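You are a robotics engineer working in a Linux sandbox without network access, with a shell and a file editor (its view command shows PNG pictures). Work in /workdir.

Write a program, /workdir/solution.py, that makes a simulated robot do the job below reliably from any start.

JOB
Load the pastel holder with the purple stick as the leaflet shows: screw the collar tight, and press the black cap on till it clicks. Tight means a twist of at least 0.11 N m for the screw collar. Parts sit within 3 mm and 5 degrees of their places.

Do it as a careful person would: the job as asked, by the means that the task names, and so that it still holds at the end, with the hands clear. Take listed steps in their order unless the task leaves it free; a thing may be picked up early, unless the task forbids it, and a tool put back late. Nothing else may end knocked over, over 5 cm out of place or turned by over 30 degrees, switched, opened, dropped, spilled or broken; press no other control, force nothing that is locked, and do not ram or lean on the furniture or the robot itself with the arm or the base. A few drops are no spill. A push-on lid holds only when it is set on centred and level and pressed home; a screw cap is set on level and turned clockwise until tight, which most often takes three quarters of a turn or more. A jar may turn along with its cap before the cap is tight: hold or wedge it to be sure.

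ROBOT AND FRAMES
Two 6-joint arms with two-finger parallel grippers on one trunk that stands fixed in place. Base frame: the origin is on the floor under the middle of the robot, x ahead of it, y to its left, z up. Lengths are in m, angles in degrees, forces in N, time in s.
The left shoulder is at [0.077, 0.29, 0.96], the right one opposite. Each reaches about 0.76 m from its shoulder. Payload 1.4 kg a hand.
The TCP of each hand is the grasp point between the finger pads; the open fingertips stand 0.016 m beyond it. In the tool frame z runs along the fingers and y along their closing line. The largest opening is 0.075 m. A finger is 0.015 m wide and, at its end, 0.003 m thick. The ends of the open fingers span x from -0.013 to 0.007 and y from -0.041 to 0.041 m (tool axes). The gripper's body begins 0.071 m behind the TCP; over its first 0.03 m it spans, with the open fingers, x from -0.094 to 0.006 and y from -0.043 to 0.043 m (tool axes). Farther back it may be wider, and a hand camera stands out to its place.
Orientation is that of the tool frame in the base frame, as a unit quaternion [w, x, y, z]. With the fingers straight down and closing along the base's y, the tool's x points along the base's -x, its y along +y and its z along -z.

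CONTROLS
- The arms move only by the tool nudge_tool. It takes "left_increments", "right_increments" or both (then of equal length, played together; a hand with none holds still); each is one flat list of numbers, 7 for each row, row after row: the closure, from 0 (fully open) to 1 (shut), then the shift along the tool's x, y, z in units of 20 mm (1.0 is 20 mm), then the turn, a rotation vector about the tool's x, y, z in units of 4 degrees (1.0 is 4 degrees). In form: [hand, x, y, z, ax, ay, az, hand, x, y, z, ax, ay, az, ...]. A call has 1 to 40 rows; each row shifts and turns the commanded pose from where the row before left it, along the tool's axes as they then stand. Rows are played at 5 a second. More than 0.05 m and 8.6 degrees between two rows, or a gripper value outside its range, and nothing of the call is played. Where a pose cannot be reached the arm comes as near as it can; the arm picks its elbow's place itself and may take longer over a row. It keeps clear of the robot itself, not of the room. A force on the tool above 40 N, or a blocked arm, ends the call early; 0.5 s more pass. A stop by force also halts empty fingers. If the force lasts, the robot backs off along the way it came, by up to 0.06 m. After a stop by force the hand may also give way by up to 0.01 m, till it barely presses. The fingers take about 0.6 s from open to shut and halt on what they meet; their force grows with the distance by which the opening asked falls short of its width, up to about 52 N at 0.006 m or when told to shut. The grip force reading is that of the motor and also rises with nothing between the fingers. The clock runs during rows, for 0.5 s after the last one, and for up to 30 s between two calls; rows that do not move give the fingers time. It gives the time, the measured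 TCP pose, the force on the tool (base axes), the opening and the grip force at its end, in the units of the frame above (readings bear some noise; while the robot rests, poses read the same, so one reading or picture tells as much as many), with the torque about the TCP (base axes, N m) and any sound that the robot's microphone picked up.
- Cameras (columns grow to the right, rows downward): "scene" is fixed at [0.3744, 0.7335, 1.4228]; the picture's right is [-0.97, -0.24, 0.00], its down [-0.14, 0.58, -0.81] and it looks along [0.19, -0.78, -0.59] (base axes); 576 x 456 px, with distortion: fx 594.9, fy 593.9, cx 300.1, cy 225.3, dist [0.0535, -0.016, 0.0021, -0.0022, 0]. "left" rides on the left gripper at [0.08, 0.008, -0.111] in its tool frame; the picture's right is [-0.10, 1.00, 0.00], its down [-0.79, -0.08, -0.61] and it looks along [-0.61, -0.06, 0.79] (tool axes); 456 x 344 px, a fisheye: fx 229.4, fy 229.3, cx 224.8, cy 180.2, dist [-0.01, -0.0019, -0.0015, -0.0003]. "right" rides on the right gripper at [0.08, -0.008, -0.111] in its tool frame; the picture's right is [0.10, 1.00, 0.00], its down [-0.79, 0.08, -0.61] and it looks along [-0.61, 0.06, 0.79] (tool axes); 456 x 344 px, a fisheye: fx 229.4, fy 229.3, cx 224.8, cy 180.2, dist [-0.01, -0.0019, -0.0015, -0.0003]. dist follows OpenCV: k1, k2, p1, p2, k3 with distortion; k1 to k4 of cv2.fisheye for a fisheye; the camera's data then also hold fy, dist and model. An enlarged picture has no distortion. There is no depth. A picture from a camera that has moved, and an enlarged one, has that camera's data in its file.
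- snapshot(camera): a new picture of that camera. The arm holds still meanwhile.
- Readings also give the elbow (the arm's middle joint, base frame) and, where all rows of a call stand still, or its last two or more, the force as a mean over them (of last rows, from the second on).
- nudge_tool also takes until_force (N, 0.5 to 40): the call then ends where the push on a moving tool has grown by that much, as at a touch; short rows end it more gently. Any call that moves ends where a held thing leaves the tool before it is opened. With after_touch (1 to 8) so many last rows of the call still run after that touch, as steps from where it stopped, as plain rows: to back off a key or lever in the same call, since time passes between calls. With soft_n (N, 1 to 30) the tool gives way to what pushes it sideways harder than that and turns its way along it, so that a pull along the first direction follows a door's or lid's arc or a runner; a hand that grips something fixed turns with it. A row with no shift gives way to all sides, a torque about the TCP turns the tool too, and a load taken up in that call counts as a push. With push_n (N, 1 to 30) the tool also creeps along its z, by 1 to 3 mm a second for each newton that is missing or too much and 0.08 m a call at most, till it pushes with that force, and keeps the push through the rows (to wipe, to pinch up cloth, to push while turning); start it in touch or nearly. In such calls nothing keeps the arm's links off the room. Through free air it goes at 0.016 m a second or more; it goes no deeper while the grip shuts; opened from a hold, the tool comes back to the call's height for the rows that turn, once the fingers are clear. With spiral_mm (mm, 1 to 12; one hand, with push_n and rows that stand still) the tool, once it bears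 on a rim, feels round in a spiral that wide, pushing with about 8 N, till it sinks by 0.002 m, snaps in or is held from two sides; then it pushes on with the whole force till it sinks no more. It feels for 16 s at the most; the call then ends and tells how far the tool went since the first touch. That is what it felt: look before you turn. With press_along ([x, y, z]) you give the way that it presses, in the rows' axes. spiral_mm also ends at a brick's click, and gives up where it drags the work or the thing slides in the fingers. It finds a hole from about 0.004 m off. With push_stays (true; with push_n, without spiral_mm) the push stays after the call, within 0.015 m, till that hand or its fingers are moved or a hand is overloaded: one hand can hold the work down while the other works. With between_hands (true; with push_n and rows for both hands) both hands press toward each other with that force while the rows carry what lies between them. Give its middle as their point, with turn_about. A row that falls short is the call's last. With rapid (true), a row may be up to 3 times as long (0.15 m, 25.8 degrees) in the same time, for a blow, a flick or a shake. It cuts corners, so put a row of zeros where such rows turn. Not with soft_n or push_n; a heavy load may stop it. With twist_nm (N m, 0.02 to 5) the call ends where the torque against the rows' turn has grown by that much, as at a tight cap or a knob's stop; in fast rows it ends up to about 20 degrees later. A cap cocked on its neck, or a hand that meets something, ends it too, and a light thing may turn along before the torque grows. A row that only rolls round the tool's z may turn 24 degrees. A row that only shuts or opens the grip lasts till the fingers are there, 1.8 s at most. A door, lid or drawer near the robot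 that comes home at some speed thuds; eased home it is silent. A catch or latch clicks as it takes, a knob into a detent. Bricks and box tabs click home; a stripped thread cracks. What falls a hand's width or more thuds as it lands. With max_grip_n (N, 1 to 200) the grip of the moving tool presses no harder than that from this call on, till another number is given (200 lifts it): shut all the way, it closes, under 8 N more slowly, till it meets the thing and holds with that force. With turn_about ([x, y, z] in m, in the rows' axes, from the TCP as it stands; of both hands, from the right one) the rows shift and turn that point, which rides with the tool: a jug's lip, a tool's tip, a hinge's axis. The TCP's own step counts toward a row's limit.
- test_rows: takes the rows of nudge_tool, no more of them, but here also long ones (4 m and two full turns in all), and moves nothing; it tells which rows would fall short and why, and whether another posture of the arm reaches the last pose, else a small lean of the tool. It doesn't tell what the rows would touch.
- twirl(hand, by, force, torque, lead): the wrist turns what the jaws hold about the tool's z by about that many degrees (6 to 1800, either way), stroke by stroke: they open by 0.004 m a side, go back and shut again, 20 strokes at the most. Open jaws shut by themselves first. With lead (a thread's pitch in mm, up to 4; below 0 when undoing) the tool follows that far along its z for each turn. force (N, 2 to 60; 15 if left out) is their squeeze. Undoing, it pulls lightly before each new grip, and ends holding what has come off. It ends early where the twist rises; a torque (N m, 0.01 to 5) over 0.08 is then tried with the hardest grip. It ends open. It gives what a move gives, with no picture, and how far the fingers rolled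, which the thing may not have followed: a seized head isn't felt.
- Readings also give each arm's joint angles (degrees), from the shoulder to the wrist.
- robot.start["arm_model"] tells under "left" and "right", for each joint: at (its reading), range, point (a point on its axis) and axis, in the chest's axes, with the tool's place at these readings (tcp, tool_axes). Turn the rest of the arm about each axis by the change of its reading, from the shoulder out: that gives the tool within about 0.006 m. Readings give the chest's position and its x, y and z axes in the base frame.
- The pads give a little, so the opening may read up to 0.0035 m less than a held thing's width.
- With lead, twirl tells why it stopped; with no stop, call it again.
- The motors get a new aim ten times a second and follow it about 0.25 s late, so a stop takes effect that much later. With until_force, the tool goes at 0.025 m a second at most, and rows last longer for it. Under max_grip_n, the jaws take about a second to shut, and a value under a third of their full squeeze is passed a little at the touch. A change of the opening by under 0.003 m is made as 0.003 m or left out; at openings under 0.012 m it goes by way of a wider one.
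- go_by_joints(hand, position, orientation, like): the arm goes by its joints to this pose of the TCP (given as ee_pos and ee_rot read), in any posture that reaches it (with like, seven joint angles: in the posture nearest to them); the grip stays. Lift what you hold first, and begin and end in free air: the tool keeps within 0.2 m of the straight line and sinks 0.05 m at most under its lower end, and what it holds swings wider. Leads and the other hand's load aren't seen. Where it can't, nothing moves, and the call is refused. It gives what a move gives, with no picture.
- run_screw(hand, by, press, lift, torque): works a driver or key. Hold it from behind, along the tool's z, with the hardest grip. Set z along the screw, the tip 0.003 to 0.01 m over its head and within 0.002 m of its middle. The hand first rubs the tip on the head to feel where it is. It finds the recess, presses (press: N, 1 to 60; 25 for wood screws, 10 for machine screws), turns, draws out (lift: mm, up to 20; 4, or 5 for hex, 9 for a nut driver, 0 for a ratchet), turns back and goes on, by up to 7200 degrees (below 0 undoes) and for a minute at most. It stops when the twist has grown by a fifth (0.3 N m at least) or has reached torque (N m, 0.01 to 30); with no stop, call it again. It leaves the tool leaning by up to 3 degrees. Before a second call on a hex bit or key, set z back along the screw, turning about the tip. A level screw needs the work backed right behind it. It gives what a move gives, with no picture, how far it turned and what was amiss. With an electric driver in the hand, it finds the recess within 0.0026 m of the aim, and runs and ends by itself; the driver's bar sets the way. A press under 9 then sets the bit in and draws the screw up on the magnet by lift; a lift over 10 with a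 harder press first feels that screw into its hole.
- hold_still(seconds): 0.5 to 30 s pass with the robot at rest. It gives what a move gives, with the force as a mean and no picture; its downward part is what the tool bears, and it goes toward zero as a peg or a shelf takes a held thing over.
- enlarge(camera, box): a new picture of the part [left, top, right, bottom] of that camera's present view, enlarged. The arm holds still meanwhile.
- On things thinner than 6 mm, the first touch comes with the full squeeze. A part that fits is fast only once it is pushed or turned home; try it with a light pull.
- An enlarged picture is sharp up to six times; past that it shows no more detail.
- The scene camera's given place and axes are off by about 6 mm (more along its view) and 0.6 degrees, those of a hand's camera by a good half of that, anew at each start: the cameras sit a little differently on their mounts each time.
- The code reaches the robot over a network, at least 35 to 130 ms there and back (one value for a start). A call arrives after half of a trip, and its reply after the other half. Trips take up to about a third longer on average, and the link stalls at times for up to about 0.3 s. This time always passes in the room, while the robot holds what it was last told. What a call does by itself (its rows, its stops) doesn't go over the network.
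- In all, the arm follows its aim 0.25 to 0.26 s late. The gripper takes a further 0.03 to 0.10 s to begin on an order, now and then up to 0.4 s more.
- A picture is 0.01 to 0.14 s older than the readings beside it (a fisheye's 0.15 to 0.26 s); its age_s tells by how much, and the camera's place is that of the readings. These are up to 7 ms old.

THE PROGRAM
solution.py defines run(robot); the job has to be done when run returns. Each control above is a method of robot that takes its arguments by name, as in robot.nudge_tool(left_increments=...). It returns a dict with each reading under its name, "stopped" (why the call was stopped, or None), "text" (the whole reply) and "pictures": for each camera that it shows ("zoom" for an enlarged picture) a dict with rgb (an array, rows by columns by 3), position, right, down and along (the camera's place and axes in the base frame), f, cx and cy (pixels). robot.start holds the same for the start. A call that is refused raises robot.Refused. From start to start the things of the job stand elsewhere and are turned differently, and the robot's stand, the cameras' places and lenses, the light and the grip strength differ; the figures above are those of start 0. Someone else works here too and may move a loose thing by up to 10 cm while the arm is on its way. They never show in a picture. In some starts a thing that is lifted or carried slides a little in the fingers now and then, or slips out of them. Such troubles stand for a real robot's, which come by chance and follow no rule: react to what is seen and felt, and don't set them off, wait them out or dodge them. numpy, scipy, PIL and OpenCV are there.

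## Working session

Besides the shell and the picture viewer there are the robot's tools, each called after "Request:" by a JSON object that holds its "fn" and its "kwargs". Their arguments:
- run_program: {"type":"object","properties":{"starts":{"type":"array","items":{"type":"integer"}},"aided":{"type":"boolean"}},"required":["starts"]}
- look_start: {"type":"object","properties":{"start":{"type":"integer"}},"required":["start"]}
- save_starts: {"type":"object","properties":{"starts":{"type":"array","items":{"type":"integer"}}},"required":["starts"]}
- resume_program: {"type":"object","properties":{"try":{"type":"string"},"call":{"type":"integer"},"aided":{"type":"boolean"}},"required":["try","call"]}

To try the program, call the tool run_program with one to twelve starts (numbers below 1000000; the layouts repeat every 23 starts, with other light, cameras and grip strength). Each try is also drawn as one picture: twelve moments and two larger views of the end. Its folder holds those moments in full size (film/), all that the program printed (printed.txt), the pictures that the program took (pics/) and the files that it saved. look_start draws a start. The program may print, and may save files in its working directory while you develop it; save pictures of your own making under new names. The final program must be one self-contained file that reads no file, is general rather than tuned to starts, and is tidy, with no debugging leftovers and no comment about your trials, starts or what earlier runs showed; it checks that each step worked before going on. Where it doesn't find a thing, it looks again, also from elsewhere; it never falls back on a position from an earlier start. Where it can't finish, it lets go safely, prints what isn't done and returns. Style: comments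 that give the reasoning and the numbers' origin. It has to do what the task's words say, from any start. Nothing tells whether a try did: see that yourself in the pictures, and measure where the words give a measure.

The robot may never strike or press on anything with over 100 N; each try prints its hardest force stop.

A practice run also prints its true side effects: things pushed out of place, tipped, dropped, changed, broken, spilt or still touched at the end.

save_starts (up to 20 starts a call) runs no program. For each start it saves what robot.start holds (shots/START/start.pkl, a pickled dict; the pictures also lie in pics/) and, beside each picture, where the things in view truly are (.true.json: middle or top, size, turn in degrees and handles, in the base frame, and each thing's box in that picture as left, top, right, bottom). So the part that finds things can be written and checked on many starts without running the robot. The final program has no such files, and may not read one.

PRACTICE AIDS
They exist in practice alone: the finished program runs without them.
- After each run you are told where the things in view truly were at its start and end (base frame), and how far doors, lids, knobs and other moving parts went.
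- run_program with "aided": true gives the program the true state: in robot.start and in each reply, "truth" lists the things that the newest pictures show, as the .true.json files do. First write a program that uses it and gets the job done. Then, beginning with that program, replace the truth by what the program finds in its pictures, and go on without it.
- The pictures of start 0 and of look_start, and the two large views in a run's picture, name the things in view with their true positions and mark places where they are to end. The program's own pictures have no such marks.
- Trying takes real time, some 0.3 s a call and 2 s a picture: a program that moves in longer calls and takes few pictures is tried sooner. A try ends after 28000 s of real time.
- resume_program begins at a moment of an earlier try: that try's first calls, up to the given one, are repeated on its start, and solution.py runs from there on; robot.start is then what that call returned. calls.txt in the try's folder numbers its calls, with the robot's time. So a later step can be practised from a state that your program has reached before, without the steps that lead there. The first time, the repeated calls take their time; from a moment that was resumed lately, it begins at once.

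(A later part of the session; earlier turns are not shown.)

```bash
cd /workdir; cat src/d_arm.py
```

```text
# ---------------------------------------------------------------- cameras and arms

class Errors:
    """A linear Kalman filter for the errors of a camera's place and of the arm that carries it."""

    def __init__(self, mean, sd):
        self.x, self.cov = np.array(mean, float), np.diag(np.square(sd))

    def learn(self, B, noise, found, info):
        """found: the twist from the predicted to the fitted camera; info: what the edges gave."""
        S = B @ self.cov @ B.T + noise
        gain = self.cov @ B.T @ np.linalg.inv(S)
        self.x = self.x + gain @ found
        self.cov = self.cov - gain @ (S - np.linalg.inv(np.linalg.inv(S) + info)) @ gain.T


JOINTS = [0, 1, 3, 4, 5, 6]  # of the seven listed angles, the third never moves
SHOULDER, ELBOW, PITCH, SWIVEL = 1, 2, 3, 4
STIFFNESS = np.array([80, 80, 80, 10, 10, 10])  # N m per radian: the torque read against a joint's lag
MID_POSTURE = np.array([30, 35, 75, 45, 90, 0]) * DEG
OPEN = 0.075


class Arm:
    """Kinematics, calibration and motion of one arm. Poses are true ones unless called 'read'."""

    def __init__(self, rig, hand):
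        self.rig, self.hand = rig, hand
        start = rig.reply
        model = start['arm_model'][hand]
        chest = pose(Rotation.from_matrix(np.array(start['chest axes']).T).as_matrix(), start['chest position'])
        self.zero = np.radians(model['at'])[JOINTS]
        self.axes = unit(np.array(model['axis'])[JOINTS]) @ chest[:3, :3].T
        self.points = apply(chest, np.array(model['point'])[JOINTS])
        self.limits = np.radians(model['range'])[JOINTS]
        self.home = chest @ pose(Rotation.from_matrix(np.array(model['tool_axes']).T).as_matrix(), model['tcp'])
        self.base = self.points[0]
        self.side = np.sign(self.base[1])
        # Columns: per joint an offset, a gain, a bow, a sag under load and a backlash; then the
        # base's place and lean, the two long links' lengths and the camera's mount.
        self.errors = Errors(
            np.r_[np.zeros(18), np.array([0, 0, 0.15, 1, 0.5, 0]) * DEG,
                  np.array([0.2, 0.1, 0.03, 0.03, 0.09, 0.07]) * DEG, np.zeros(13)],
            np.r_[[2 * DEG] * 6, [0.015] * 6, [0.01] * 6, np.array([0.01, 0.2, 0.3, 0.7, 0.7, 0.3]) * DEG,
                  [0.03 * DEG] * 6, [15 * MM] * 3, [1 * DEG] * 2, [2 * MM] * 2,
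                  2.5 * MM, 2.5 * MM, 5.5 * MM, [0.3 * DEG] * 3])
        self.command = self.read_pose()
        self.closure = float(np.clip(1 - self.opening / OPEN, 0, 1))
        self.sense = np.zeros(6)  # the way each joint last moved
        self.drag = np.array([0.3, 1.3, 0.9, 0.8, 0.65, 0.55]) * DEG  # the lag of a moving joint
        self.overshoot = np.zeros(6)  # how far the last fine strokes ended from their aim
        self.mounted = False  # whether the camera's place on the hand has been measured

    def reading(self, name):
        return self.rig.reply[f'{self.hand}_{name}']

    @property
    def opening(self):
        return self.reading('opening')

    def read_pose(self):
        w, x, y, z = self.reading('ee_rot')
        return pose(Rotation.from_quat([x, y, z, w]).as_matrix(), self.reading('ee_pos'))

    def read_joints(self):
        """The angles, refined by the tool's position, which is read five times as finely."""
        q = np.radians(self.reading('joint angles'))[JOINTS]
        T, J, _ = self.forward(q)
        miss = twist_between(T, self.read_pose())
        W = np.r_[[1 / (0.1 * MM)] * 3, [1 / (0.05 * DEG)] * 3]
        A = J * W[:, None]
        return q + np.linalg.solve(A.T @ A + np.eye(6) / (0.05 * DEG) ** 2, A.T @ (W * miss))

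    def forward(self, q):
        """The read pose at these angles, its Jacobian and a point on each joint's axis."""
        R, p = np.eye(3), np.zeros(3)
        axes, points = np.empty((6, 3)), np.empty((6, 3))
        for j in range(6):
            axes[j], points[j] = R @ self.axes[j], R @ self.points[j] + p
            R = R @ rot(self.axes[j] * (q[j] - self.zero[j]))
            p = points[j] - R @ self.points[j]
        T = pose(R, p) @ self.home
        return T, np.vstack([np.cross(axes, T[:3, 3] - points).T, axes.T]), points

    def rates(self, q, point):
        """How a point of the tool frame moves per radian of each joint."""
        T, J, _ = self.forward(q)
        return J[:3] + np.cross(J[3:].T, T[:3, :3] @ point).T

    def error_rates(self, q, sense):
        """The tool's twist per unit of each of the arm's errors."""
        T, J, points = self.forward(q)
        # Weights (N) of upper arm, forearm, wrist and hand, at their middles: only their ratios matter.
        loads = [(15, (points[1] + points[2]) / 2, 1), (10, (points[2] + points[3]) / 2, 2),
                 (5, points[4], 3), (8, T[:3, 3] - 0.11 * T[:3, 2], 5)]
        moment = np.array([sum(w * np.cross(UP, at - points[j]) @ J[3:, j] for w, at, last in loads if last >= j)
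                           for j in range(6)])
        off = q - MID_POSTURE
        lean = [np.r_[np.cross(e, T[:3, 3] - self.base), e] for e in np.eye(3)[:2]]
        links = [np.r_[unit(points[j + 1] - points[j]), 0, 0, 0] for j in (1, 2)]
        return np.hstack([J, J * off, J * off ** 2, J * moment, -J * sense, np.eye(6)[:, :3],
                          np.array(lean + links).T])

    def error(self, q, sense):
        return self.error_rates(q, sense) @ self.errors.x[:-6]

    def tool(self):
        """Where the tool truly is."""
        return twisted(self.read_pose(), self.error(self.read_joints(), self.sense))

    def solve(self, read, seed):
        """Joint angles for a read pose, or None."""
        q = np.array(seed, float)
        weight = np.array([1, 1, 1, 0.2, 0.2, 0.2])
        for _ in range(25):
            T, J, _ = self.forward(q)
            miss = twist_between(T, read) * weight
            if norm(miss) < 0.02 * MM:
                return q
            J = J * weight[:, None]
            step = J.T @ np.linalg.solve(J @ J.T + 1e-5 * np.eye(6), miss)
            q = np.clip(q + step * min(1, 0.5 / np.abs(step).max()), *self.limits.T)
        return None

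    def postures(self, reads):
        """Joint angles for many read poses (n x 4 x 4) at once, in closed form; NaN where too far.

        The first joint turns a plane that holds the wrist's middle; three joints bend in that plane.
        """
        up = self.axes[0] * np.sign(self.axes[0][2])
        out = unit(flat(self.points[5] - self.base))
        frame = np.array([out, np.cross(up, out), up])
        wrist_home = self.points[4] + self.axes[4] * ((self.points[5] - self.points[4]) @ self.axes[4])
        reads = np.concatenate([reads, [self.home]])
        wrist = (reads[:, :3, :3] @ apply(inverse(self.home), wrist_home) + reads[:, :3, 3] - self.base) @ frame.T
        yaw = np.arctan2(wrist[:, 1], wrist[:, 0])
        R = Rotation.from_rotvec(-yaw[:, None] * UP).as_matrix() @ frame @ reads[:, :3, :3]
        pitch, swivel = np.arctan2(R[:, 2, 2], R[:, 0, 2]), np.arcsin(np.clip(R[:, 1, 2], -1, 1))
        hinge = np.cos(pitch)[:, None] * R[:, 2] - np.sin(pitch)[:, None] * R[:, 0]
        roll = -np.arctan2(hinge[:, 1], hinge[:, 0])
        shoulder, elbow, knuckle = ((self.points[1:4] - self.base) @ frame.T) @ [1, 0, 1j]  # in the plane
        wrist = np.hypot(wrist[:, 0], wrist[:, 1]) + 1j * wrist[:, 2]
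        span = wrist - np.exp(1j * (pitch - pitch[-1])) * (wrist[-1] - knuckle) - shoulder
        upper, fore, far = abs(elbow - shoulder), abs(knuckle - elbow), np.abs(span)
        with np.errstate(invalid='ignore'):
            lift = np.angle(span) + np.arccos((far ** 2 + upper ** 2 - fore ** 2) / (2 * far * upper))
            drop = np.angle(span) - np.arccos((far ** 2 + fore ** 2 - upper ** 2) / (2 * far * fore))
        q = np.stack([yaw, lift, drop - lift, pitch - drop, swivel, roll], 1)
        z = self.home[:3, 2]
        ways = np.array([up, -frame[1], -frame[1], -frame[1], np.cross(z, frame[1]), z])
        q = self.zero + (q[:-1] - q[-1]) * np.sign((ways * self.axes).sum(1))
        middle = self.limits.mean(1)
        return middle + (q - middle + np.pi) % (2 * np.pi) - np.pi

    def strain(self, poses):
        """0 for an easy posture, 1 at 5 degrees from a joint's stop or at a nearly straight elbow."""
        q = self.postures(poses)
        room = np.minimum(q - self.limits[:, 0], self.limits[:, 1] - q) / DEG
        room[:, 2] = np.minimum(room[:, 2], (q[:, 2] / DEG - 25) / 1.5)
        room[:, 4] -= 10  # the wrist locks where this joint nears its stops
        return np.nan_to_num((np.maximum(25 - room.min(1), 0) / 20) ** 2, nan=np.inf)

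    def joints_for(self, T, seed=None, sense=None):
        """Joint angles that truly put the tool at T, or None."""
        sense = self.sense if sense is None else sense
        if seed is None:
            seed = self.postures(T[None])[0]
            if np.isnan(seed).any():
                return None
        for _ in range(2):
            if seed is None:
                return None
            seed = self.solve(twisted(T, -self.error(seed, sense)), seed)
        return seed

    def place_camera(self, view):
        """Corrects a picture of this hand's camera by what is known of the errors."""
        read, tool = self.read_pose(), self.tool()
        mount = self.errors.x[-6:]
        view.T = tool @ inverse(read) @ view.given @ pose(rot(mount[3:]), mount[:3])
        arm = self.error_rates(self.read_joints(), self.sense)
        arm[:3] += np.cross(arm[3:].T, view.eye - tool[:3, 3]).T
        view.rates = np.hstack([arm, block_diag(view.T[:3, :3], view.T[:3, :3])])

    def play(self, reads, **options):
        """Commands these read poses, one a row."""
        for first in range(0, len(reads), 40):
            rows = []
            for T in reads[first:first + 40]:
                step = inverse(self.command) @ T
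                rows += [self.closure, *(step[:3, 3] / 0.02), *(rotvec(step[:3, :3]) / (4 * DEG))]
                self.command = T
            self.rig.call('nudge_tool', **{f'{self.hand}_increments': [float(v) for v in rows]}, **options)
            if self.rig.reply['stopped']:  # the robot then takes the pose that it has as its command
                self.command = self.read_pose()
                raise Trouble(f"the {self.hand} arm was stopped: {self.rig.reply['stopped']}")

    def rebase(self):
        """Rows are relative, and long arcs leave the robot's command millimetres from the one kept here."""
        x, y, z, w = Rotation.from_matrix(self.command[:3, :3]).as_quat()
        try:
            self.rig.call('go_by_joints', hand=self.hand, position=self.command[:3, 3].tolist(),
                          orientation=[float(v) for v in (w, x, y, z)], like=list(self.reading('joint angles')))
        except Trouble as trouble:
            print(trouble)

    def play_joints(self, path):
        """Commands these joint angles, with rows between where a step would be too long."""
        reads, last = [], self.command
        for q in path:
            T = self.forward(np.clip(q, *self.limits.T))[0]
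            reads += between(last, T, 0.045, 8 * DEG)
            last = T
        self.play(reads)

    def follow(self, path, push=None, ramp=(1, 1)):
        """Takes the joints along the path, each led by the lag that its friction causes.

        Without a push, the lead is taken back at the end, so that friction holds each joint in place.
        A push (force, point in the tool frame) is made by stretching each joint's spring by its
        share: a mere shift of the command would push sideways as much as ahead.
        """
        path = np.array([self.read_joints(), *path])
        ahead = np.minimum(np.arange(len(path) - 1) + 4, len(path) - 1)
        travel = path[ahead] - path[np.maximum(ahead - 4, 0)]
        ways = np.where(np.abs(travel) > 0.1 * DEG, np.sign(travel), 0)
        for way in ways:
            self.sense = np.where(way, way, self.sense)
        commands = list(path[1:] + ways * self.drag)
        if push is None:
            self.play_joints(commands + commands[-1:] + [path[-1]] * 2)
        else:
            force, point = push
            commands = [command + share * self.rates(q, point).T @ force / STIFFNESS
                        for command, q, share in zip(commands, path[1:], np.linspace(*ramp, len(commands)))]
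            self.play_joints(commands + commands[-1:])

    def press(self, push, start, end):
        """Changes the push from one share of it to another, from where the tool now is."""
        self.follow([self.read_joints()] * 4, push, (start, end))

    def relax(self):
        self.play_joints([self.read_joints()] * 3)

    def line(self, *targets, step=0.012, turn=4 * DEG):
        """Joint angles along straight lines through the targets."""
        last, q, path = self.tool(), self.read_joints(), []
        sense = self.sense
        for target in targets:
            end = self.joints_for(target, q)
            if end is not None:
                sense = np.where(np.abs(end - q) > 0.1 * DEG, np.sign(end - q), sense)
            for T in between(last, target, step, turn):
                q = self.joints_for(T, q, sense)
                if q is None:
                    raise Trouble(f'the {self.hand} arm cannot reach {T[:3, 3].round(3)}')
                path.append(q)
            last = target
        return path

    def move(self, *targets, **pace):
        self.follow(self.line(*targets, **pace))

    def miss(self, tip, goal):
        """How far from the goal the shoulder alone would lower the tip (a point in the tool frame)."""
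        at, arc = apply(self.tool(), tip), self.rates(self.read_joints(), tip)[:, SHOULDER]
        return norm(at + arc / arc[2] * (goal[2] - at[2]) - goal)

    def aim(self, tip, goal, within):
        """Brings the tip onto the arc on which the shoulder alone lowers it to the goal.

        Small steps of many joints end in stick-slip jumps of millimetres. A single joint that backs
        off by a degree and comes again repeats to 0.2 degrees, and friction holds the others.
        """
        for attempt in range(8):
            if self.miss(tip, goal) < within * (1 + 0.1 * attempt):
                return
            q, at = self.read_joints(), apply(self.tool(), tip)
            rates = self.rates(q, tip)
            arc = rates[:, SHOULDER] / rates[2, SHOULDER]
            # The wrist's pitch moves the tip in and out, unless the hand is level; then the elbow does.
            reach = PITCH if norm(np.cross(arc, rates[:, PITCH])) > 0.12 else ELBOW
            used = [SHOULDER, reach, SWIVEL]
            step, way = np.zeros(6), np.zeros(6)
            step[used] = np.linalg.solve(rates[:, used], goal - at)
            for joint in used[1:]:
                if abs(step[joint]) * norm(np.cross(arc, rates[:, joint])) > 0.4 * within:
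                    way[joint] = -np.sign(rates[2, joint]) if abs(rates[2, joint]) > 0.05 else 1.0
            gap = -step[SHOULDER] * rates[2, SHOULDER]
            step *= np.abs(way)
            if gap < 3 * MM:  # the stroke would end too near the goal's height
                step[SHOULDER] = (5 * MM - gap) / rates[2, SHOULDER]
            lead = self.drag * np.where(way, way, np.sign(step))
            end = q + step + lead - np.abs(way) * self.overshoot
            back = np.where(way, q + way * (np.minimum(way * step, 0) - 0.8 * DEG) - lead, end)
            self.play_joints([back] * 3 + [(back + end) / 2] + [end] * 3)
            self.sense = np.where(lead, np.sign(lead), self.sense)
            self.overshoot += 0.3 * np.abs(way) * np.clip(self.read_joints() - q - step, -DEG, DEG)
            self.relax()

    def sink(self, tip, height):
        """Lowers the tip by the shoulder alone, with 5 N at most. Returns how far it stays too high."""
        q = self.read_joints()
        down = np.eye(6)[SHOULDER] / -self.rates(q, tip)[2, SHOULDER]  # angles per metre
        left = apply(self.tool(), tip)[2] - height
        asked, most = 0.0, left + 8 * MM
        while left > 1 * MM and asked < most:
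            steps = np.linspace(asked, min(asked + max(left, 2 * MM), most), 2 + int(left / (2.5 * MM)))
            asked = steps[-1]
            self.sense[SHOULDER] = np.sign(down[SHOULDER])
            self.play_joints([q + np.sign(down) * self.drag + down * d for d in (*steps, asked)])
            left = apply(self.tool(), tip)[2] - height
        self.relax()
        return left

    def rise(self, height):
        """Lifts the hand by the shoulder alone."""
        q = self.read_joints()
        up = np.eye(6)[SHOULDER] / self.rates(q, np.zeros(3))[2, SHOULDER]
        self.follow([q + up * h for h in np.linspace(0, height, 3 + int(height / 0.008))[1:]])

    def grip(self, opening, force=None, rows=3):
        self.closure = float(np.clip(1 - opening / OPEN, 0, 1))
        self.play([self.command] * rows, **({'max_grip_n': force} if force else {}))

    def solids(self):
        """The hand and the forearm, where they are."""
        points = self.forward(self.read_joints())[2]
        forearm = pose(swing(UP, points[3] - points[2]), points[2])
        return hand_solids(self.opening, self.tool()) + [Thing(FOREARM, forearm)]


def between(A, B, step, turn):
    """Poses on the straight way from A (left out) to B."""
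    twist = twist_between(A, B)
    count = max(1, int(np.ceil(max(norm(twist[:3]) / step, norm(twist[3:]) / turn))))
    return [twisted(A, twist * k / count) for k in range(1, count + 1)]


class Rig:
    """The robot's two arms and three cameras."""

    def __init__(self, robot):
        self.robot, self.reply = robot, robot.start
        self.arms = {hand: Arm(self, hand) for hand in ('left', 'right')}
        self.scene_errors = Errors(np.zeros(6), [10 * MM] * 3 + [0.6 * DEG] * 3)
        self.lenses = {name: View(picture) for name, picture in robot.start['pictures'].items()}
        self.mounts = {hand: inverse(arm.read_pose()) @ self.lenses[hand].given for hand, arm in self.arms.items()}
        self.balances = {camera: [] for camera in self.lenses}
        self.board = None
        self.sounds = []

    def call(self, name, **arguments):
        try:
            self.reply = getattr(self.robot, name)(**arguments)
        except self.robot.Refused as reason:
            raise Trouble(f'a move was refused: {reason}')
        if self.reply.get('heard'):
            self.sounds.append(str(self.reply['heard']))

    def errors(self, camera):
        return self.arms[camera].errors if camera in self.arms else self.scene_errors

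    def place(self, camera, view):
        if camera in self.arms:
            self.arms[camera].place_camera(view)
            view.noise = spread(0.25 * MM, 0.05 * DEG)
        else:
            view.T, view.rates = twisted(view.given, self.scene_errors.x), np.eye(6)
            view.noise = spread(0.02 * MM, 0.002 * DEG)
        view.camera = camera
        view.cov = view.rates @ self.errors(camera).cov @ view.rates.T + view.noise
        view.screens = [s for arm in self.arms.values() for s in arm.solids() if s.gap(view.eye) > 5 * MM]
        return view

    def lens(self, camera):
        """The camera as it stands now, without a new picture."""
        view = self.lenses[camera]
        if camera in self.arms:
            view.given = self.arms[camera].read_pose() @ self.mounts[camera]
        return self.place(camera, view)

    def balanced(self, view):
        if self.balances[view.camera]:
            view.tint(np.median(self.balances[view.camera], 0))
        return view

    def look(self, camera):
        """A whole picture. Each camera's first three pictures of the mat give its colour cast."""
        view = self.place(camera, View(self.robot.snapshot(camera=camera)['pictures'][camera]))
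        if len(self.balances[camera]) < 3 and (gains := white_balance(view)) is not None:
            self.balances[camera].append(gains)
        return self.balanced(view)

    def look_at(self, camera, point, width):
        """An enlarged picture, that wide (m) at the point, but at most six times enlarged."""
        lens = self.lens(camera)
        half = min(max(width / 2 * lens.focal[0] / norm(point - lens.eye), 38), 160)
        middle = np.clip(lens.project(point), half, lens.size - half)
        frame = [int(round(v)) for v in (*(middle - half), *(middle + half))]
        return self.balanced(self.place(camera, View(self.robot.enlarge(camera=camera, box=frame)['pictures']['zoom'])))

    def calibrate(self, view, things=()):
        """Learns the camera's errors from the board's outline in this picture."""
        predicted = view.T.copy()
        doubt = np.sqrt(np.trace(view.cov[3:, 3:]) + np.trace(view.cov[:3, :3]) / 0.3 ** 2) * view.focal[0]
        reaches = np.geomspace(np.clip(3 * doubt, 10, 45), 3, 4)
        info, count = locate_camera(view, lambda eye: board_edges(self.board, eye), wood_step, reaches, things)
        if count >= 25:
            self.errors(view.camera).learn(view.rates, view.noise, twist_between(predicted, view.T), info)
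            view.cov = np.linalg.inv(np.linalg.inv(view.cov) + info)
        else:
            view.T = predicted
        return count

    def board_shift(self, things):
        """How the board has moved on the table, by the scene camera; None if its outline is not near its place."""
        view = self.look('scene')
        shown = view.sees(board_edges(self.board, view.eye)[0], things).sum()
        if shown < 50:
            return np.eye(4)
        # The camera is moved as the board could have, the other way round.
        rates = np.array([[1, 0, 0, 0, 0, 0], [0, 1, 0, 0, 0, 0], [*np.cross(UP, view.eye - self.board[:3, 3]), *UP]]).T
        view.cov = rates @ np.diag([8 * MM, 8 * MM, 2 * DEG]) ** 2 @ rates.T + view.noise
        before = view.T.copy()
        _, count = locate_camera(view, lambda eye: board_edges(self.board, eye), wood_step, (12, 6, 3), things)
        if count < 0.35 * shown:
            return None
        moved = before @ inverse(view.T) @ self.board
        return pose(rot(azimuth(moved[:3, 0]) * UP), flat(moved[:3, 3]) + BOARD_Z * UP) @ inverse(self.board)

    def calibrate_mount(self, hand):
        """Learns where the camera sits on its hand from the open fingers' outlines."""
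        arm = self.arms[hand]
        tool = arm.tool()
        view = self.look_at(hand, tool[:3, 3] - 0.006 * tool[:3, 2], 0.125)
        rates, noise = view.rates.copy(), spread(0.2 * MM, 0.02 * DEG)
        rates[:, :-6] = 0
        view.cov = rates @ arm.errors.cov @ rates.T + noise
        predicted = view.T.copy()
        info, count = locate_camera(view, lambda eye: finger_edges(tool, arm.opening), dark_step,
                                    (40, 20, 10, 5, 3), screened=False)
        arm.mounted = count >= 60
        if arm.mounted:
            arm.errors.learn(rates, noise, twist_between(predicted, view.T), info)
        return count
```

```bash
cd /workdir; cat src/e_plan.py src/f_room.py
```

```text
# ---------------------------------------------------------------- planning

# How high on each part its wall may be held (m from its middle); the first height is the best.
HOLD_HEIGHTS = {COLLET: (0.008, -0.006), STICK: (0.016, -0.016), COLLAR: (-0.002, -0.010), CAP: (0.002, 0.012, -0.012)}
PAD = 0.008       # the part's axis passes this far beyond the TCP, half way to the fingertips
SHALLOW = 0.012   # or this far, where the fingertips have no room beside it
SPARE = 0.018     # the fingers come with this much more opening than the part is wide
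LEANS = np.radians(np.arange(-135, 136, 7.5))
SPINS = np.radians(np.arange(0, 360, 10))


def grasp_pose(height, lean, spin, depth=PAD):
    """The tool in the part's frame."""
    return pose(tool_axes(spin, lean), height * UP) @ pose(np.eye(3), -depth * UP)


def span(shape, grasp):
    """How wide the part is between the fingers."""
    return 2 * np.where(np.abs(grasp[..., 2, 1]) > 0.7, shape.half, shape.radius)


def grasp_table(shape):
    """A row of grasps is one way to hold the part; along it the hand goes round the part's axis.

    Also gives each row a cost for a less sure hold. The last rows pinch the part's ends, high
    enough to have the rim of an open end on the pad.
    """
    rows = [(grasp_pose(height, lean, 0, depth), 0.4 * (k > 0) + 0.4 * (depth > PAD))
            for k, height in enumerate(HOLD_HEIGHTS[shape]) for depth in (PAD, SHALLOW) for lean in LEANS]
    rows += [(grasp_pose(0, 90 * DEG, 0, shape.radius + 0.001) @ pose(rot(roll * UP), np.zeros(3)), 0.5)
             for roll in (-90 * DEG, 90 * DEG)]
    return (np.array([[pose(rot(spin * UP), np.zeros(3)) @ grasp for spin in SPINS] for grasp, _ in rows]),
            np.array([cost for _, cost in rows]))


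GRASPS, HOLD_COSTS = ({shape: grasp_table(shape)[k] for shape in HOLD_HEIGHTS} for k in (0, 1))


def way_out(T):
    """The way off a part: between back along the fingers and straight up."""
    return unit(1.5 * UP - T[..., :3, 2])


def pose_costs(arm, poses, opening, obstacles, ways, least=2 * MM):
    """The cost of each tool pose, by the arm's strain and the hand's clearance there and on its ways out."""
    costs = np.zeros(len(poses))
    stations = [poses.copy() for _ in range(3)]
    for station, distance in zip(stations, (0, 0.02, 0.04)):
        station[:, :3, 3] += distance * ways
        costs = np.maximum(costs, arm.strain(station))
    solids = hand_solids(opening)
    tips, rest = solids[:2], solids[2:]
    for station, share in zip(stations, (1, 0, 0)):
        for group, needed, ample in ((rest, 6 * MM, 16 * MM), (tips, least, least + 4 * MM)):
            costs[costs > 1] = np.inf
            live = np.isfinite(costs)
            if live.any():
                gaps = clearance(station[live], group, obstacles)
                costs[live] += np.where(gaps < needed, np.inf, share * 0.3 * np.maximum(ample - gaps, 0) / (ample - needed))
    return costs


def grasp_costs(arm, part, obstacles, rows, upward=False):
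    """The cost of each grasp on the part where it is; only the rows that are marked are tried."""
    grasps = GRASPS[part.shape]
    table, widths = np.full(grasps.shape[:2], np.inf), span(part.shape, grasps)
    for width in np.unique(widths[rows]):
        chosen = rows[:, None] & (widths == width)
        poses = part.T @ grasps[chosen]
        costs = pose_costs(arm, poses, width + SPARE, obstacles, UP if upward else way_out(poses))
        # A tilted closing line drags the part along its support. Across the arm it is placed best.
        across = np.cross(UP, unit(flat(part.at - arm.base)))
        table[chosen] = costs + (poses[:, 2, 1] / np.sin(35 * DEG)) ** 2 + 0.1 * (1 - poses[:, :3, 1] @ across)
    return table


def route(arm, goal, solids, obstacles, unknown):
    """Joint angles on a clear way to the goal: both ends are raised by the shoulder as far as needed.

    unknown is the space in which things may stand unseen; the way keeps out of it where it can.
    """
    start, end = arm.read_joints(), arm.joints_for(goal)
    if end is None:
        raise Trouble(f'the {arm.hand} arm cannot reach {goal[:3, 3].round(3)}')
    back = np.eye(6)[1] * np.sign(arm.forward(start)[1][2, 1])
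    pace = np.array([3.5, 3.5, 4, 6, 6, 7]) * DEG
    best = None
    for first, second in sorted(np.ndindex(5, 5), key=sum):
        corners = [start, start + back * first * 7 * DEG, end + back * second * 7 * DEG, end]
        path = [q for a, b in zip(corners, corners[1:])
                for q in np.linspace(a, b, 1 + int(np.ceil(np.abs((b - a) / pace).max())))[1:]]
        fine = np.array([start, *path])
        fine = np.stack([fine[:-1], (fine[:-1] + fine[1:]) / 2], 1).reshape(-1, 6)
        poses = np.array([twisted(arm.forward(q)[0], arm.error(q, arm.sense)) for q in (*fine, end)])
        shortfall, count = 0.0, np.arange(len(poses))
        for group, margin in (([unknown], 0.005), (obstacles, 0.025)):
            # The arm strays by up to 2 cm under way; near its ends the way may be as tight as they are.
            gaps = clearance(poses, solids, group)
            wanted = np.minimum(margin, np.minimum(gaps[0] + 0.002 * count, gaps[-1] + 0.002 * count[::-1]))
            shortfall += max((wanted - gaps).max(), 0)
        if best is None or shortfall < best[0] - 0.002:
            best = shortfall, path, gaps.min() - min(gaps[0], gaps[-1], 0.008)
        if shortfall < 0.001:
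            break
    if best[2] < -0.001:
        raise Trouble(f'the {arm.hand} arm finds no clear way to {goal[:3, 3].round(3)}')
    return best[1] or [end]


def viewpoint(arm, point, obstacles, unknown, heading, distance, dip):
    """A tool pose whose camera sees the point from about this heading, distance and dip, well clear of all."""
    poses, costs = [], []
    for turn in np.radians(np.arange(-90, 91, 15)):
        for further in (0, 0.03, 0.06, 0.1):
            for steeper in np.radians([-20, -10, 0, 10, 20]):
                for above in np.radians([10, 25]):  # how far above the picture's middle, clear of the fingers
                    sight = np.cos(dip + steeper) * level(heading + turn) - np.sin(dip + steeper) * UP
                    R = tool_axes(heading + turn, 52 * DEG - (dip + steeper) + above)
                    poses.append(pose(R, point - (distance + further) * sight - R @ arm.rig.mounts[arm.hand][:3, 3]))
                    costs.append(abs(turn) + 8 * further + abs(steeper) + 0.3 * above)
    poses = np.array(poses)
    costs = np.array(costs) + np.where(arm.strain(poses) < 0.8, arm.strain(poses), np.inf)
    order = [i for i in np.argsort(costs) if np.isfinite(costs[i])]
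    for i in order:
        eye = apply(poses[i], arm.rig.mounts[arm.hand][:3, 3])
        if (clearance(poses[i:i + 1], hand_solids(OPEN), obstacles)[0] > 0.03
                and clearance(poses[i:i + 1], hand_solids(OPEN), [unknown])[0] > 0.015
                and not any(o.hides(point[None], eye)[0] for o in obstacles if o.gap(point) > 0.012)):
            return poses[i]
    return None


# ---------------------------------------------------------------- the table and what is on it

PARTS = (COLLET, STICK, COLLAR, CAP)  # in the leaflet's order
# The height of each part's middle over the barrel's: the cup is 16 mm deep, the collet's floor 3 mm
# thick, the collar's shoulder comes down on the collet and the cap on the collar's shoulder.
SEATS = {BARREL: 0.0, COLLET: 0.0505, STICK: 0.067, COLLAR: 0.060, CAP: 0.0865}
# The collar rests three turns of 1.5 mm higher before it is screwed down, the cap 1 mm before it clicks.
RESTS = {**SEATS, COLLAR: SEATS[COLLAR] + 0.0045, CAP: SEATS[CAP] + 0.001}
# Each hand's views of its half of the table: a point (from the board's middle), heading, distance and dip.
SURVEY = [((-0.04, 0.12), 0, 0.30, 62), ((0.03, 0.03), -40, 0.30, 45), ((0.04, 0.14), 15, 0.26, 38)]
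LITTER = box((-200, 130), (-400, 400), (-8, 55))  # where loose parts may be, as high as the stick
EXACT = spread(0.01 * MM, 0.001 * DEG)


class Room:
    """What is known of the things on the table, and the ways to find it out."""

    def __init__(self, robot):
        self.rig = Rig(robot)
        self.arms = self.rig.arms
        self.leaflet = self.edge = None  # the poses of the leaflet's foot and of the table's near edge
        self.loose = {}                  # the parts that lie about, where they were last seen
        self.doubtful = set()            # those of them whose ends could not be told apart
        self.seated = {BARREL: 0.0}      # the parts in the holder, with their heights
        self.held = {}                   # for an arm, its part in the tool frame

    def other(self, arm):
        return self.arms['left' if arm.hand == 'right' else 'right']

    def on_axis(self, shape, height):
        return standing(shape, apply(self.rig.board, SOCKET + (BARREL.half + height) * UP))

    def stack(self):
        return {shape: self.on_axis(shape, height) for shape, height in self.seated.items()}

    def fixtures(self):
        board = self.rig.board
        return ([Thing(shape, board) for shape in (BOARD, BLOCK, RACK)] + [Thing(LEAFLET, self.leaflet)]
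                + [standing(STICK, p) for p in apply(board, RACK_STICKS)])

    def around(self, but=None):
        """All that stands around the holder; the board comes first."""
        return self.fixtures() + [part for shape, part in self.loose.items() if shape is not but]

    def things(self, but=None):
        return self.around(but) + list(self.stack().values())

    def floors(self, point, margin):
        """The heights, of the board's and the mat's, that are found within the margin of the point."""
        out = (np.abs(apply(inverse(self.rig.board), point)[:2]) - BOARD_HALF).max()
        return [z for z, there in ((BOARD_Z, out < margin), (TABLE_Z, out >= -margin)) if there]

    # ------------------------------------------------------------ getting about

    def travel(self, arm, goal):
        load = hand_solids(max(arm.opening, OPEN * (1 - arm.closure))) + ([self.held[arm]] if arm in self.held else [])
        arm.follow(route(arm, goal, load, self.things() + self.other(arm).solids(), Thing(LITTER, self.rig.board)))
        arm.rebase()

    def park(self, arm):
        """Draws the hand back, out of the other's way and out of the scene camera's sight of the board."""
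        goal = pose(tool_axes(-0.4 * arm.side, 10 * DEG), arm.base + [0.21, -0.09 * arm.side, 0.09])
        if norm(arm.tool()[:3, 3] - goal[:3, 3]) > 0.03:
            self.travel(arm, goal)

    def peer(self, arm, point, heading, distance, dip):
        """Sends the empty hand to where its camera sees the point; False if there is no such place."""
        obstacles = self.things() + self.other(arm).solids()
        spot = viewpoint(arm, point, obstacles, Thing(LITTER, self.rig.board), heading, distance, dip)
        if spot is not None:
            arm.closure = 0.0
            self.travel(arm, spot)
        return spot is not None

    def orient(self, camera):
        """A picture in which the board's outline corrects what is known of the camera's and its arm's errors."""
        view = self.rig.look(camera)
        self.rig.calibrate(view, self.things()[1:] + [part.moved(a.tool()) for a, part in self.held.items()])
        return view

    # ------------------------------------------------------------ finding

    def locate_board(self):
        """Finds the board roughly. From then on all places are reckoned from it."""
        for camera in ('scene', 'scene', 'left', 'right'):
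            score, board = find_board(self.rig.look(camera))
            if score > 0.45:
                self.rig.board = board
                self.leaflet = shifted(board, BOARD_HALF[0] * board[:3, 0])  # till it is seen, as near as it can be
                return
            for arm in self.arms.values():  # a hand may be in the way
                arm.rise(0.03)
        raise Trouble('the loading board is not to be seen')

    def track_board(self):
        """The board is loose, and takes along what is on it."""
        shift = self.rig.board_shift(self.things()[1:])
        if shift is None:
            score, board = find_board(self.rig.look('scene'))
            far = norm(board[:3, 3] - self.rig.board[:3, 3]) > 0.01
            shift = board @ inverse(self.rig.board) if score > 0.45 and far else np.eye(4)
        corners = Thing(BOARD, self.rig.board).skin
        if np.abs(apply(shift, corners) - corners).max() > 2 * MM:
            self.loose = {shape: part.moved(shift) if BOARD_Z in self.floors(part.at, 0) else part
                          for shape, part in self.loose.items()}
            self.rig.board = shift @ self.rig.board

    def survey(self):
        """Pictures of the table from six places and from the scene camera."""
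        views = []
        for arm in self.arms.values():
            self.park(self.other(arm))
            for (x, y), heading, distance, dip in SURVEY:
                point = apply(self.rig.board, [x, y * arm.side, 0])
                if self.peer(arm, point, heading * arm.side * DEG, distance, dip * DEG):
                    if not arm.mounted:
                        self.rig.calibrate_mount(arm.hand)
                    views.append(self.orient(arm.hand))
        self.park(arm)
        views.append(self.orient('scene'))
        if self.edge is None:
            things = [t for t in self.things()[1:] if t.shape is not LEAFLET]
            score, foot = find_border(views, self.rig.board, things, paper, 0.09, 0.3)
            self.leaflet = foot if score > 0.3 else self.leaflet
            self.edge = find_border(views, self.rig.board, things, mat, -0.3, -0.115)[1]
        return views

    def on_table(self, points, width):
        """Which points lie between the table's edge and the leaflet, within that width beside the board's middle."""
        beyond = apply(inverse(self.leaflet), points)
        return ((np.abs(apply(inverse(self.rig.board), points)[..., 1]) < width)
                & (apply(inverse(self.edge), points)[..., 0] > 0.005)
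                & ((beyond[..., 0] < -0.004) | ((np.abs(beyond[..., 1]) > 0.24) & (beyond[..., 0] < 0.1))))

    def search(self, width):
        """Surveys the table and inspects each spot that looks like a part whose place is not known."""
        views = self.survey()
        fixed = self.fixtures()[1:] + list(self.stack().values())
        for kind in ((STICK,), (CAP,), (COLLAR, COLLET)):
            spots = [spot for _, spot in blobs(views, kind[0], fixed, lambda points: self.on_table(points, width))[:8]]
            for shape in kind:
                if shape in self.loose and not any(norm(flat(spot - self.loose[shape].at)) < 0.03 for spot in spots):
                    del self.loose[shape]
            for spot in spots:
                missing = [shape for shape in kind if shape not in self.loose and shape not in self.seated]
                if missing and not any(part.gap(spot) < 0.012 for part in self.loose.values()):
                    self.inspect(missing, spot)

    def glance(self, arm, point, heading, dip):
        """An enlarged picture of the point from about that heading, in a list; empty if the arm cannot get there."""
        self.park(self.other(arm))
        if not self.peer(arm, point, heading, 0.21, dip):
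            return []
        self.orient(arm.hand)
        return [self.rig.look_at(arm.hand, point, 0.11)]

    def inspect(self, shapes, point):
        """Looks closely at the spot from two sides, and notes which of these parts is there, and how."""
        arm = min(self.arms.values(), key=lambda a: norm(point - a.base))
        views = [view for turn in (35, -35)
                 for view in self.glance(arm, point, azimuth(point - arm.base) + turn * arm.side * DEG, 50 * DEG)]
        if not views:
            return
        strength, share, part = recognise(views, shapes, point, 0.028, self.floors(point, 0.035), self.things())
        if strength < 25 or share < 0.48:
            return
        vote = upright_vote(views, part)
        for arm in (arm, self.other(arm)):
            if abs(vote) < 1:  # the cap's ends are told along its axis, the collet's across it
                away = flat(part.axis) if part.shape is CAP else np.cross(UP, part.axis)
                more = self.glance(arm, part.at, azimuth(away * np.sign(away @ (part.at - arm.base))), 40 * DEG)
                for view in more:
                    view.screens += self.things()
                    vote += upright_vote([view], self.refit(view, part))
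        if part.shape is STICK:  # its ends are alike: the higher one, or the nearer, is easier to take
            vote = np.sign(part.axis @ (UP - 0.3 * unit(flat(part.at - arm.base))))
        part = standing(part.shape, part.at, part.axis * (-1 if vote < -0.5 else 1))
        settle(views, part, 0.003)
        self.loose[part.shape] = part
        self.doubtful = self.doubtful - {part.shape} | ({part.shape} if abs(vote) < 0.5 else set())

    @staticmethod
    def refit(view, part):
        """The part as this view has it."""
        seen = Thing(part.shape, part.T)
        view.cov = EXACT
        settle([view], seen, 0.01)
        return seen

    def find(self, shape):
        """Where the part lies; the search goes wider each time."""
        for width in (0.36, 0.45, 0.55):
            if shape not in self.loose:
                self.search(width)
        if shape not in self.loose:
            raise Trouble(f'the {shape.name} is nowhere to be seen')
        return self.loose[shape]

    def confirm(self, arm, part):
        """The part as the hand over it sees it; None if it is no longer there."""
        view = self.rig.look_at(arm.hand, part.at, 0.075)
        view.screens += self.things(part.shape)
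        if len(shown_edges(view, part, ())[0]) < 50:
            return part
        seen = self.refit(view, part)
        return seen if evidence([view], seen, ())[1] > 0.45 else None

    # ------------------------------------------------------------ measuring at the holder

    def watch(self, arm, point, heading):
        """Sends the other hand to look at the point across this heading."""
        helper = self.other(arm)
        if not self.peer(helper, point, heading - helper.side * 90 * DEG, 0.22, 25 * DEG):
            raise Trouble('no second view of the holder can be had')
        self.orient(helper.hand)

    def measure(self, arm, stack, guesses):
        """Fits the holder and one more part to both hands' pictures, placed as this arm has them.

        The guesses (part, covariance) are tried till one fits well. Returns the share of the
        part's edges that were met, and the part; a true fit meets over 0.5, a false one under 0.35.
        """
        low, high = stack[BARREL].end(1) - 0.025 * UP, max((part.end(1) for part, _ in guesses), key=lambda p: p[2])
        views = [self.rig.look_at(a.hand, (low + high) / 2, high[2] - low[2] + 0.025) for a in (arm, self.other(arm))]
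        views[0].cov = EXACT
        views[1].cov = views[1].cov + spread(2 * MM, 0.3 * DEG)
        # The parts stray together with the barrel's foot, and each a little within its play.
        foot = stack[BARREL].end(-1)
        ride = np.vstack([np.block([[np.eye(3), np.cross(np.eye(3), t.at - foot).T], [np.zeros((3, 3)), np.eye(3)]])
                          for t in stack.values()])
        play = [spread(0.3 * MM, (1.5 if shape is STICK else 0.5) * DEG) for shape in stack]
        stack_cov = ride @ spread(3 * MM, 1.0 * DEG) @ ride.T + block_diag(*play)
        movers = [*stack.values(), *views]
        before, fits = [m.T for m in movers], []
        for part, cov in guesses:
            for mover, T in zip(movers, before):
                mover.T = T
            share = fit_things(views, [part, *stack.values()], block_diag(cov, stack_cov), 0.01)[0]
            fits.append((share, part, [m.T for m in movers]))
            if share > 0.5:
                break
        share, part, after = max(fits, key=lambda fit: fit[0])
        for mover, T in zip(movers, after if share > 0.38 else before):
            mover.T = T
        return share, part

    def gauge(self, arm, stack):
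        """Measures the held part, which may have slid down in the fingers, and the holder's parts under it."""
        tool = arm.tool()
        R = block_diag(tool[:3, :3], tool[:3, :3])
        guesses = [(self.held[arm].moved(shifted(tool, -slide * MM * UP)),
                    R @ spread(np.array([shift, 0.7, shift]) * MM, np.array([1, tilt, 1]) * DEG) @ R.T)
                   for slide, shift, tilt in ((0, 2, 4), (6, 4, 6), (12, 4, 6), (18, 4, 6), (0, 5, 12))]
        share, part = self.measure(arm, stack, guesses)
        if share > 0.38:
            self.held[arm] = part.moved(inverse(tool))
        return share > 0.38

    def seat_of(self, shape):
        """The part as it sits on the holder and its height over the barrel; (None, None) if it is not there."""
        stack = {s: thing for s, thing in self.stack().items() if s is not shape}
        height = self.seated.get(shape, RESTS[shape])
        part = self.on_axis(shape, height)
        arms = sorted(self.arms.values(), key=lambda a: norm(a.tool()[:3, 3] - part.at))
        for arm in arms:
            lens = self.rig.lens(arm.hand)
            if norm(lens.eye - part.at) > 0.28 or not lens.sees(np.array([part.end(-1), part.end(1)])).all():
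                self.peer(arm, part.at, -arm.side * 45 * DEG, 0.22, 25 * DEG)
                self.orient(arm.hand)
        guesses = [(self.on_axis(shape, height + higher * MM), spread(3 * MM, tilt * DEG))
                   for higher, tilt in ((0, 3), (8, 8), (16, 8))]
        share, part = self.measure(arms[0], stack, guesses)
        height = (part.at - stack[BARREL].at) @ stack[BARREL].axis
        return (part, height) if share > 0.4 and height > SEATS[shape] - 3 * MM else (None, None)
```

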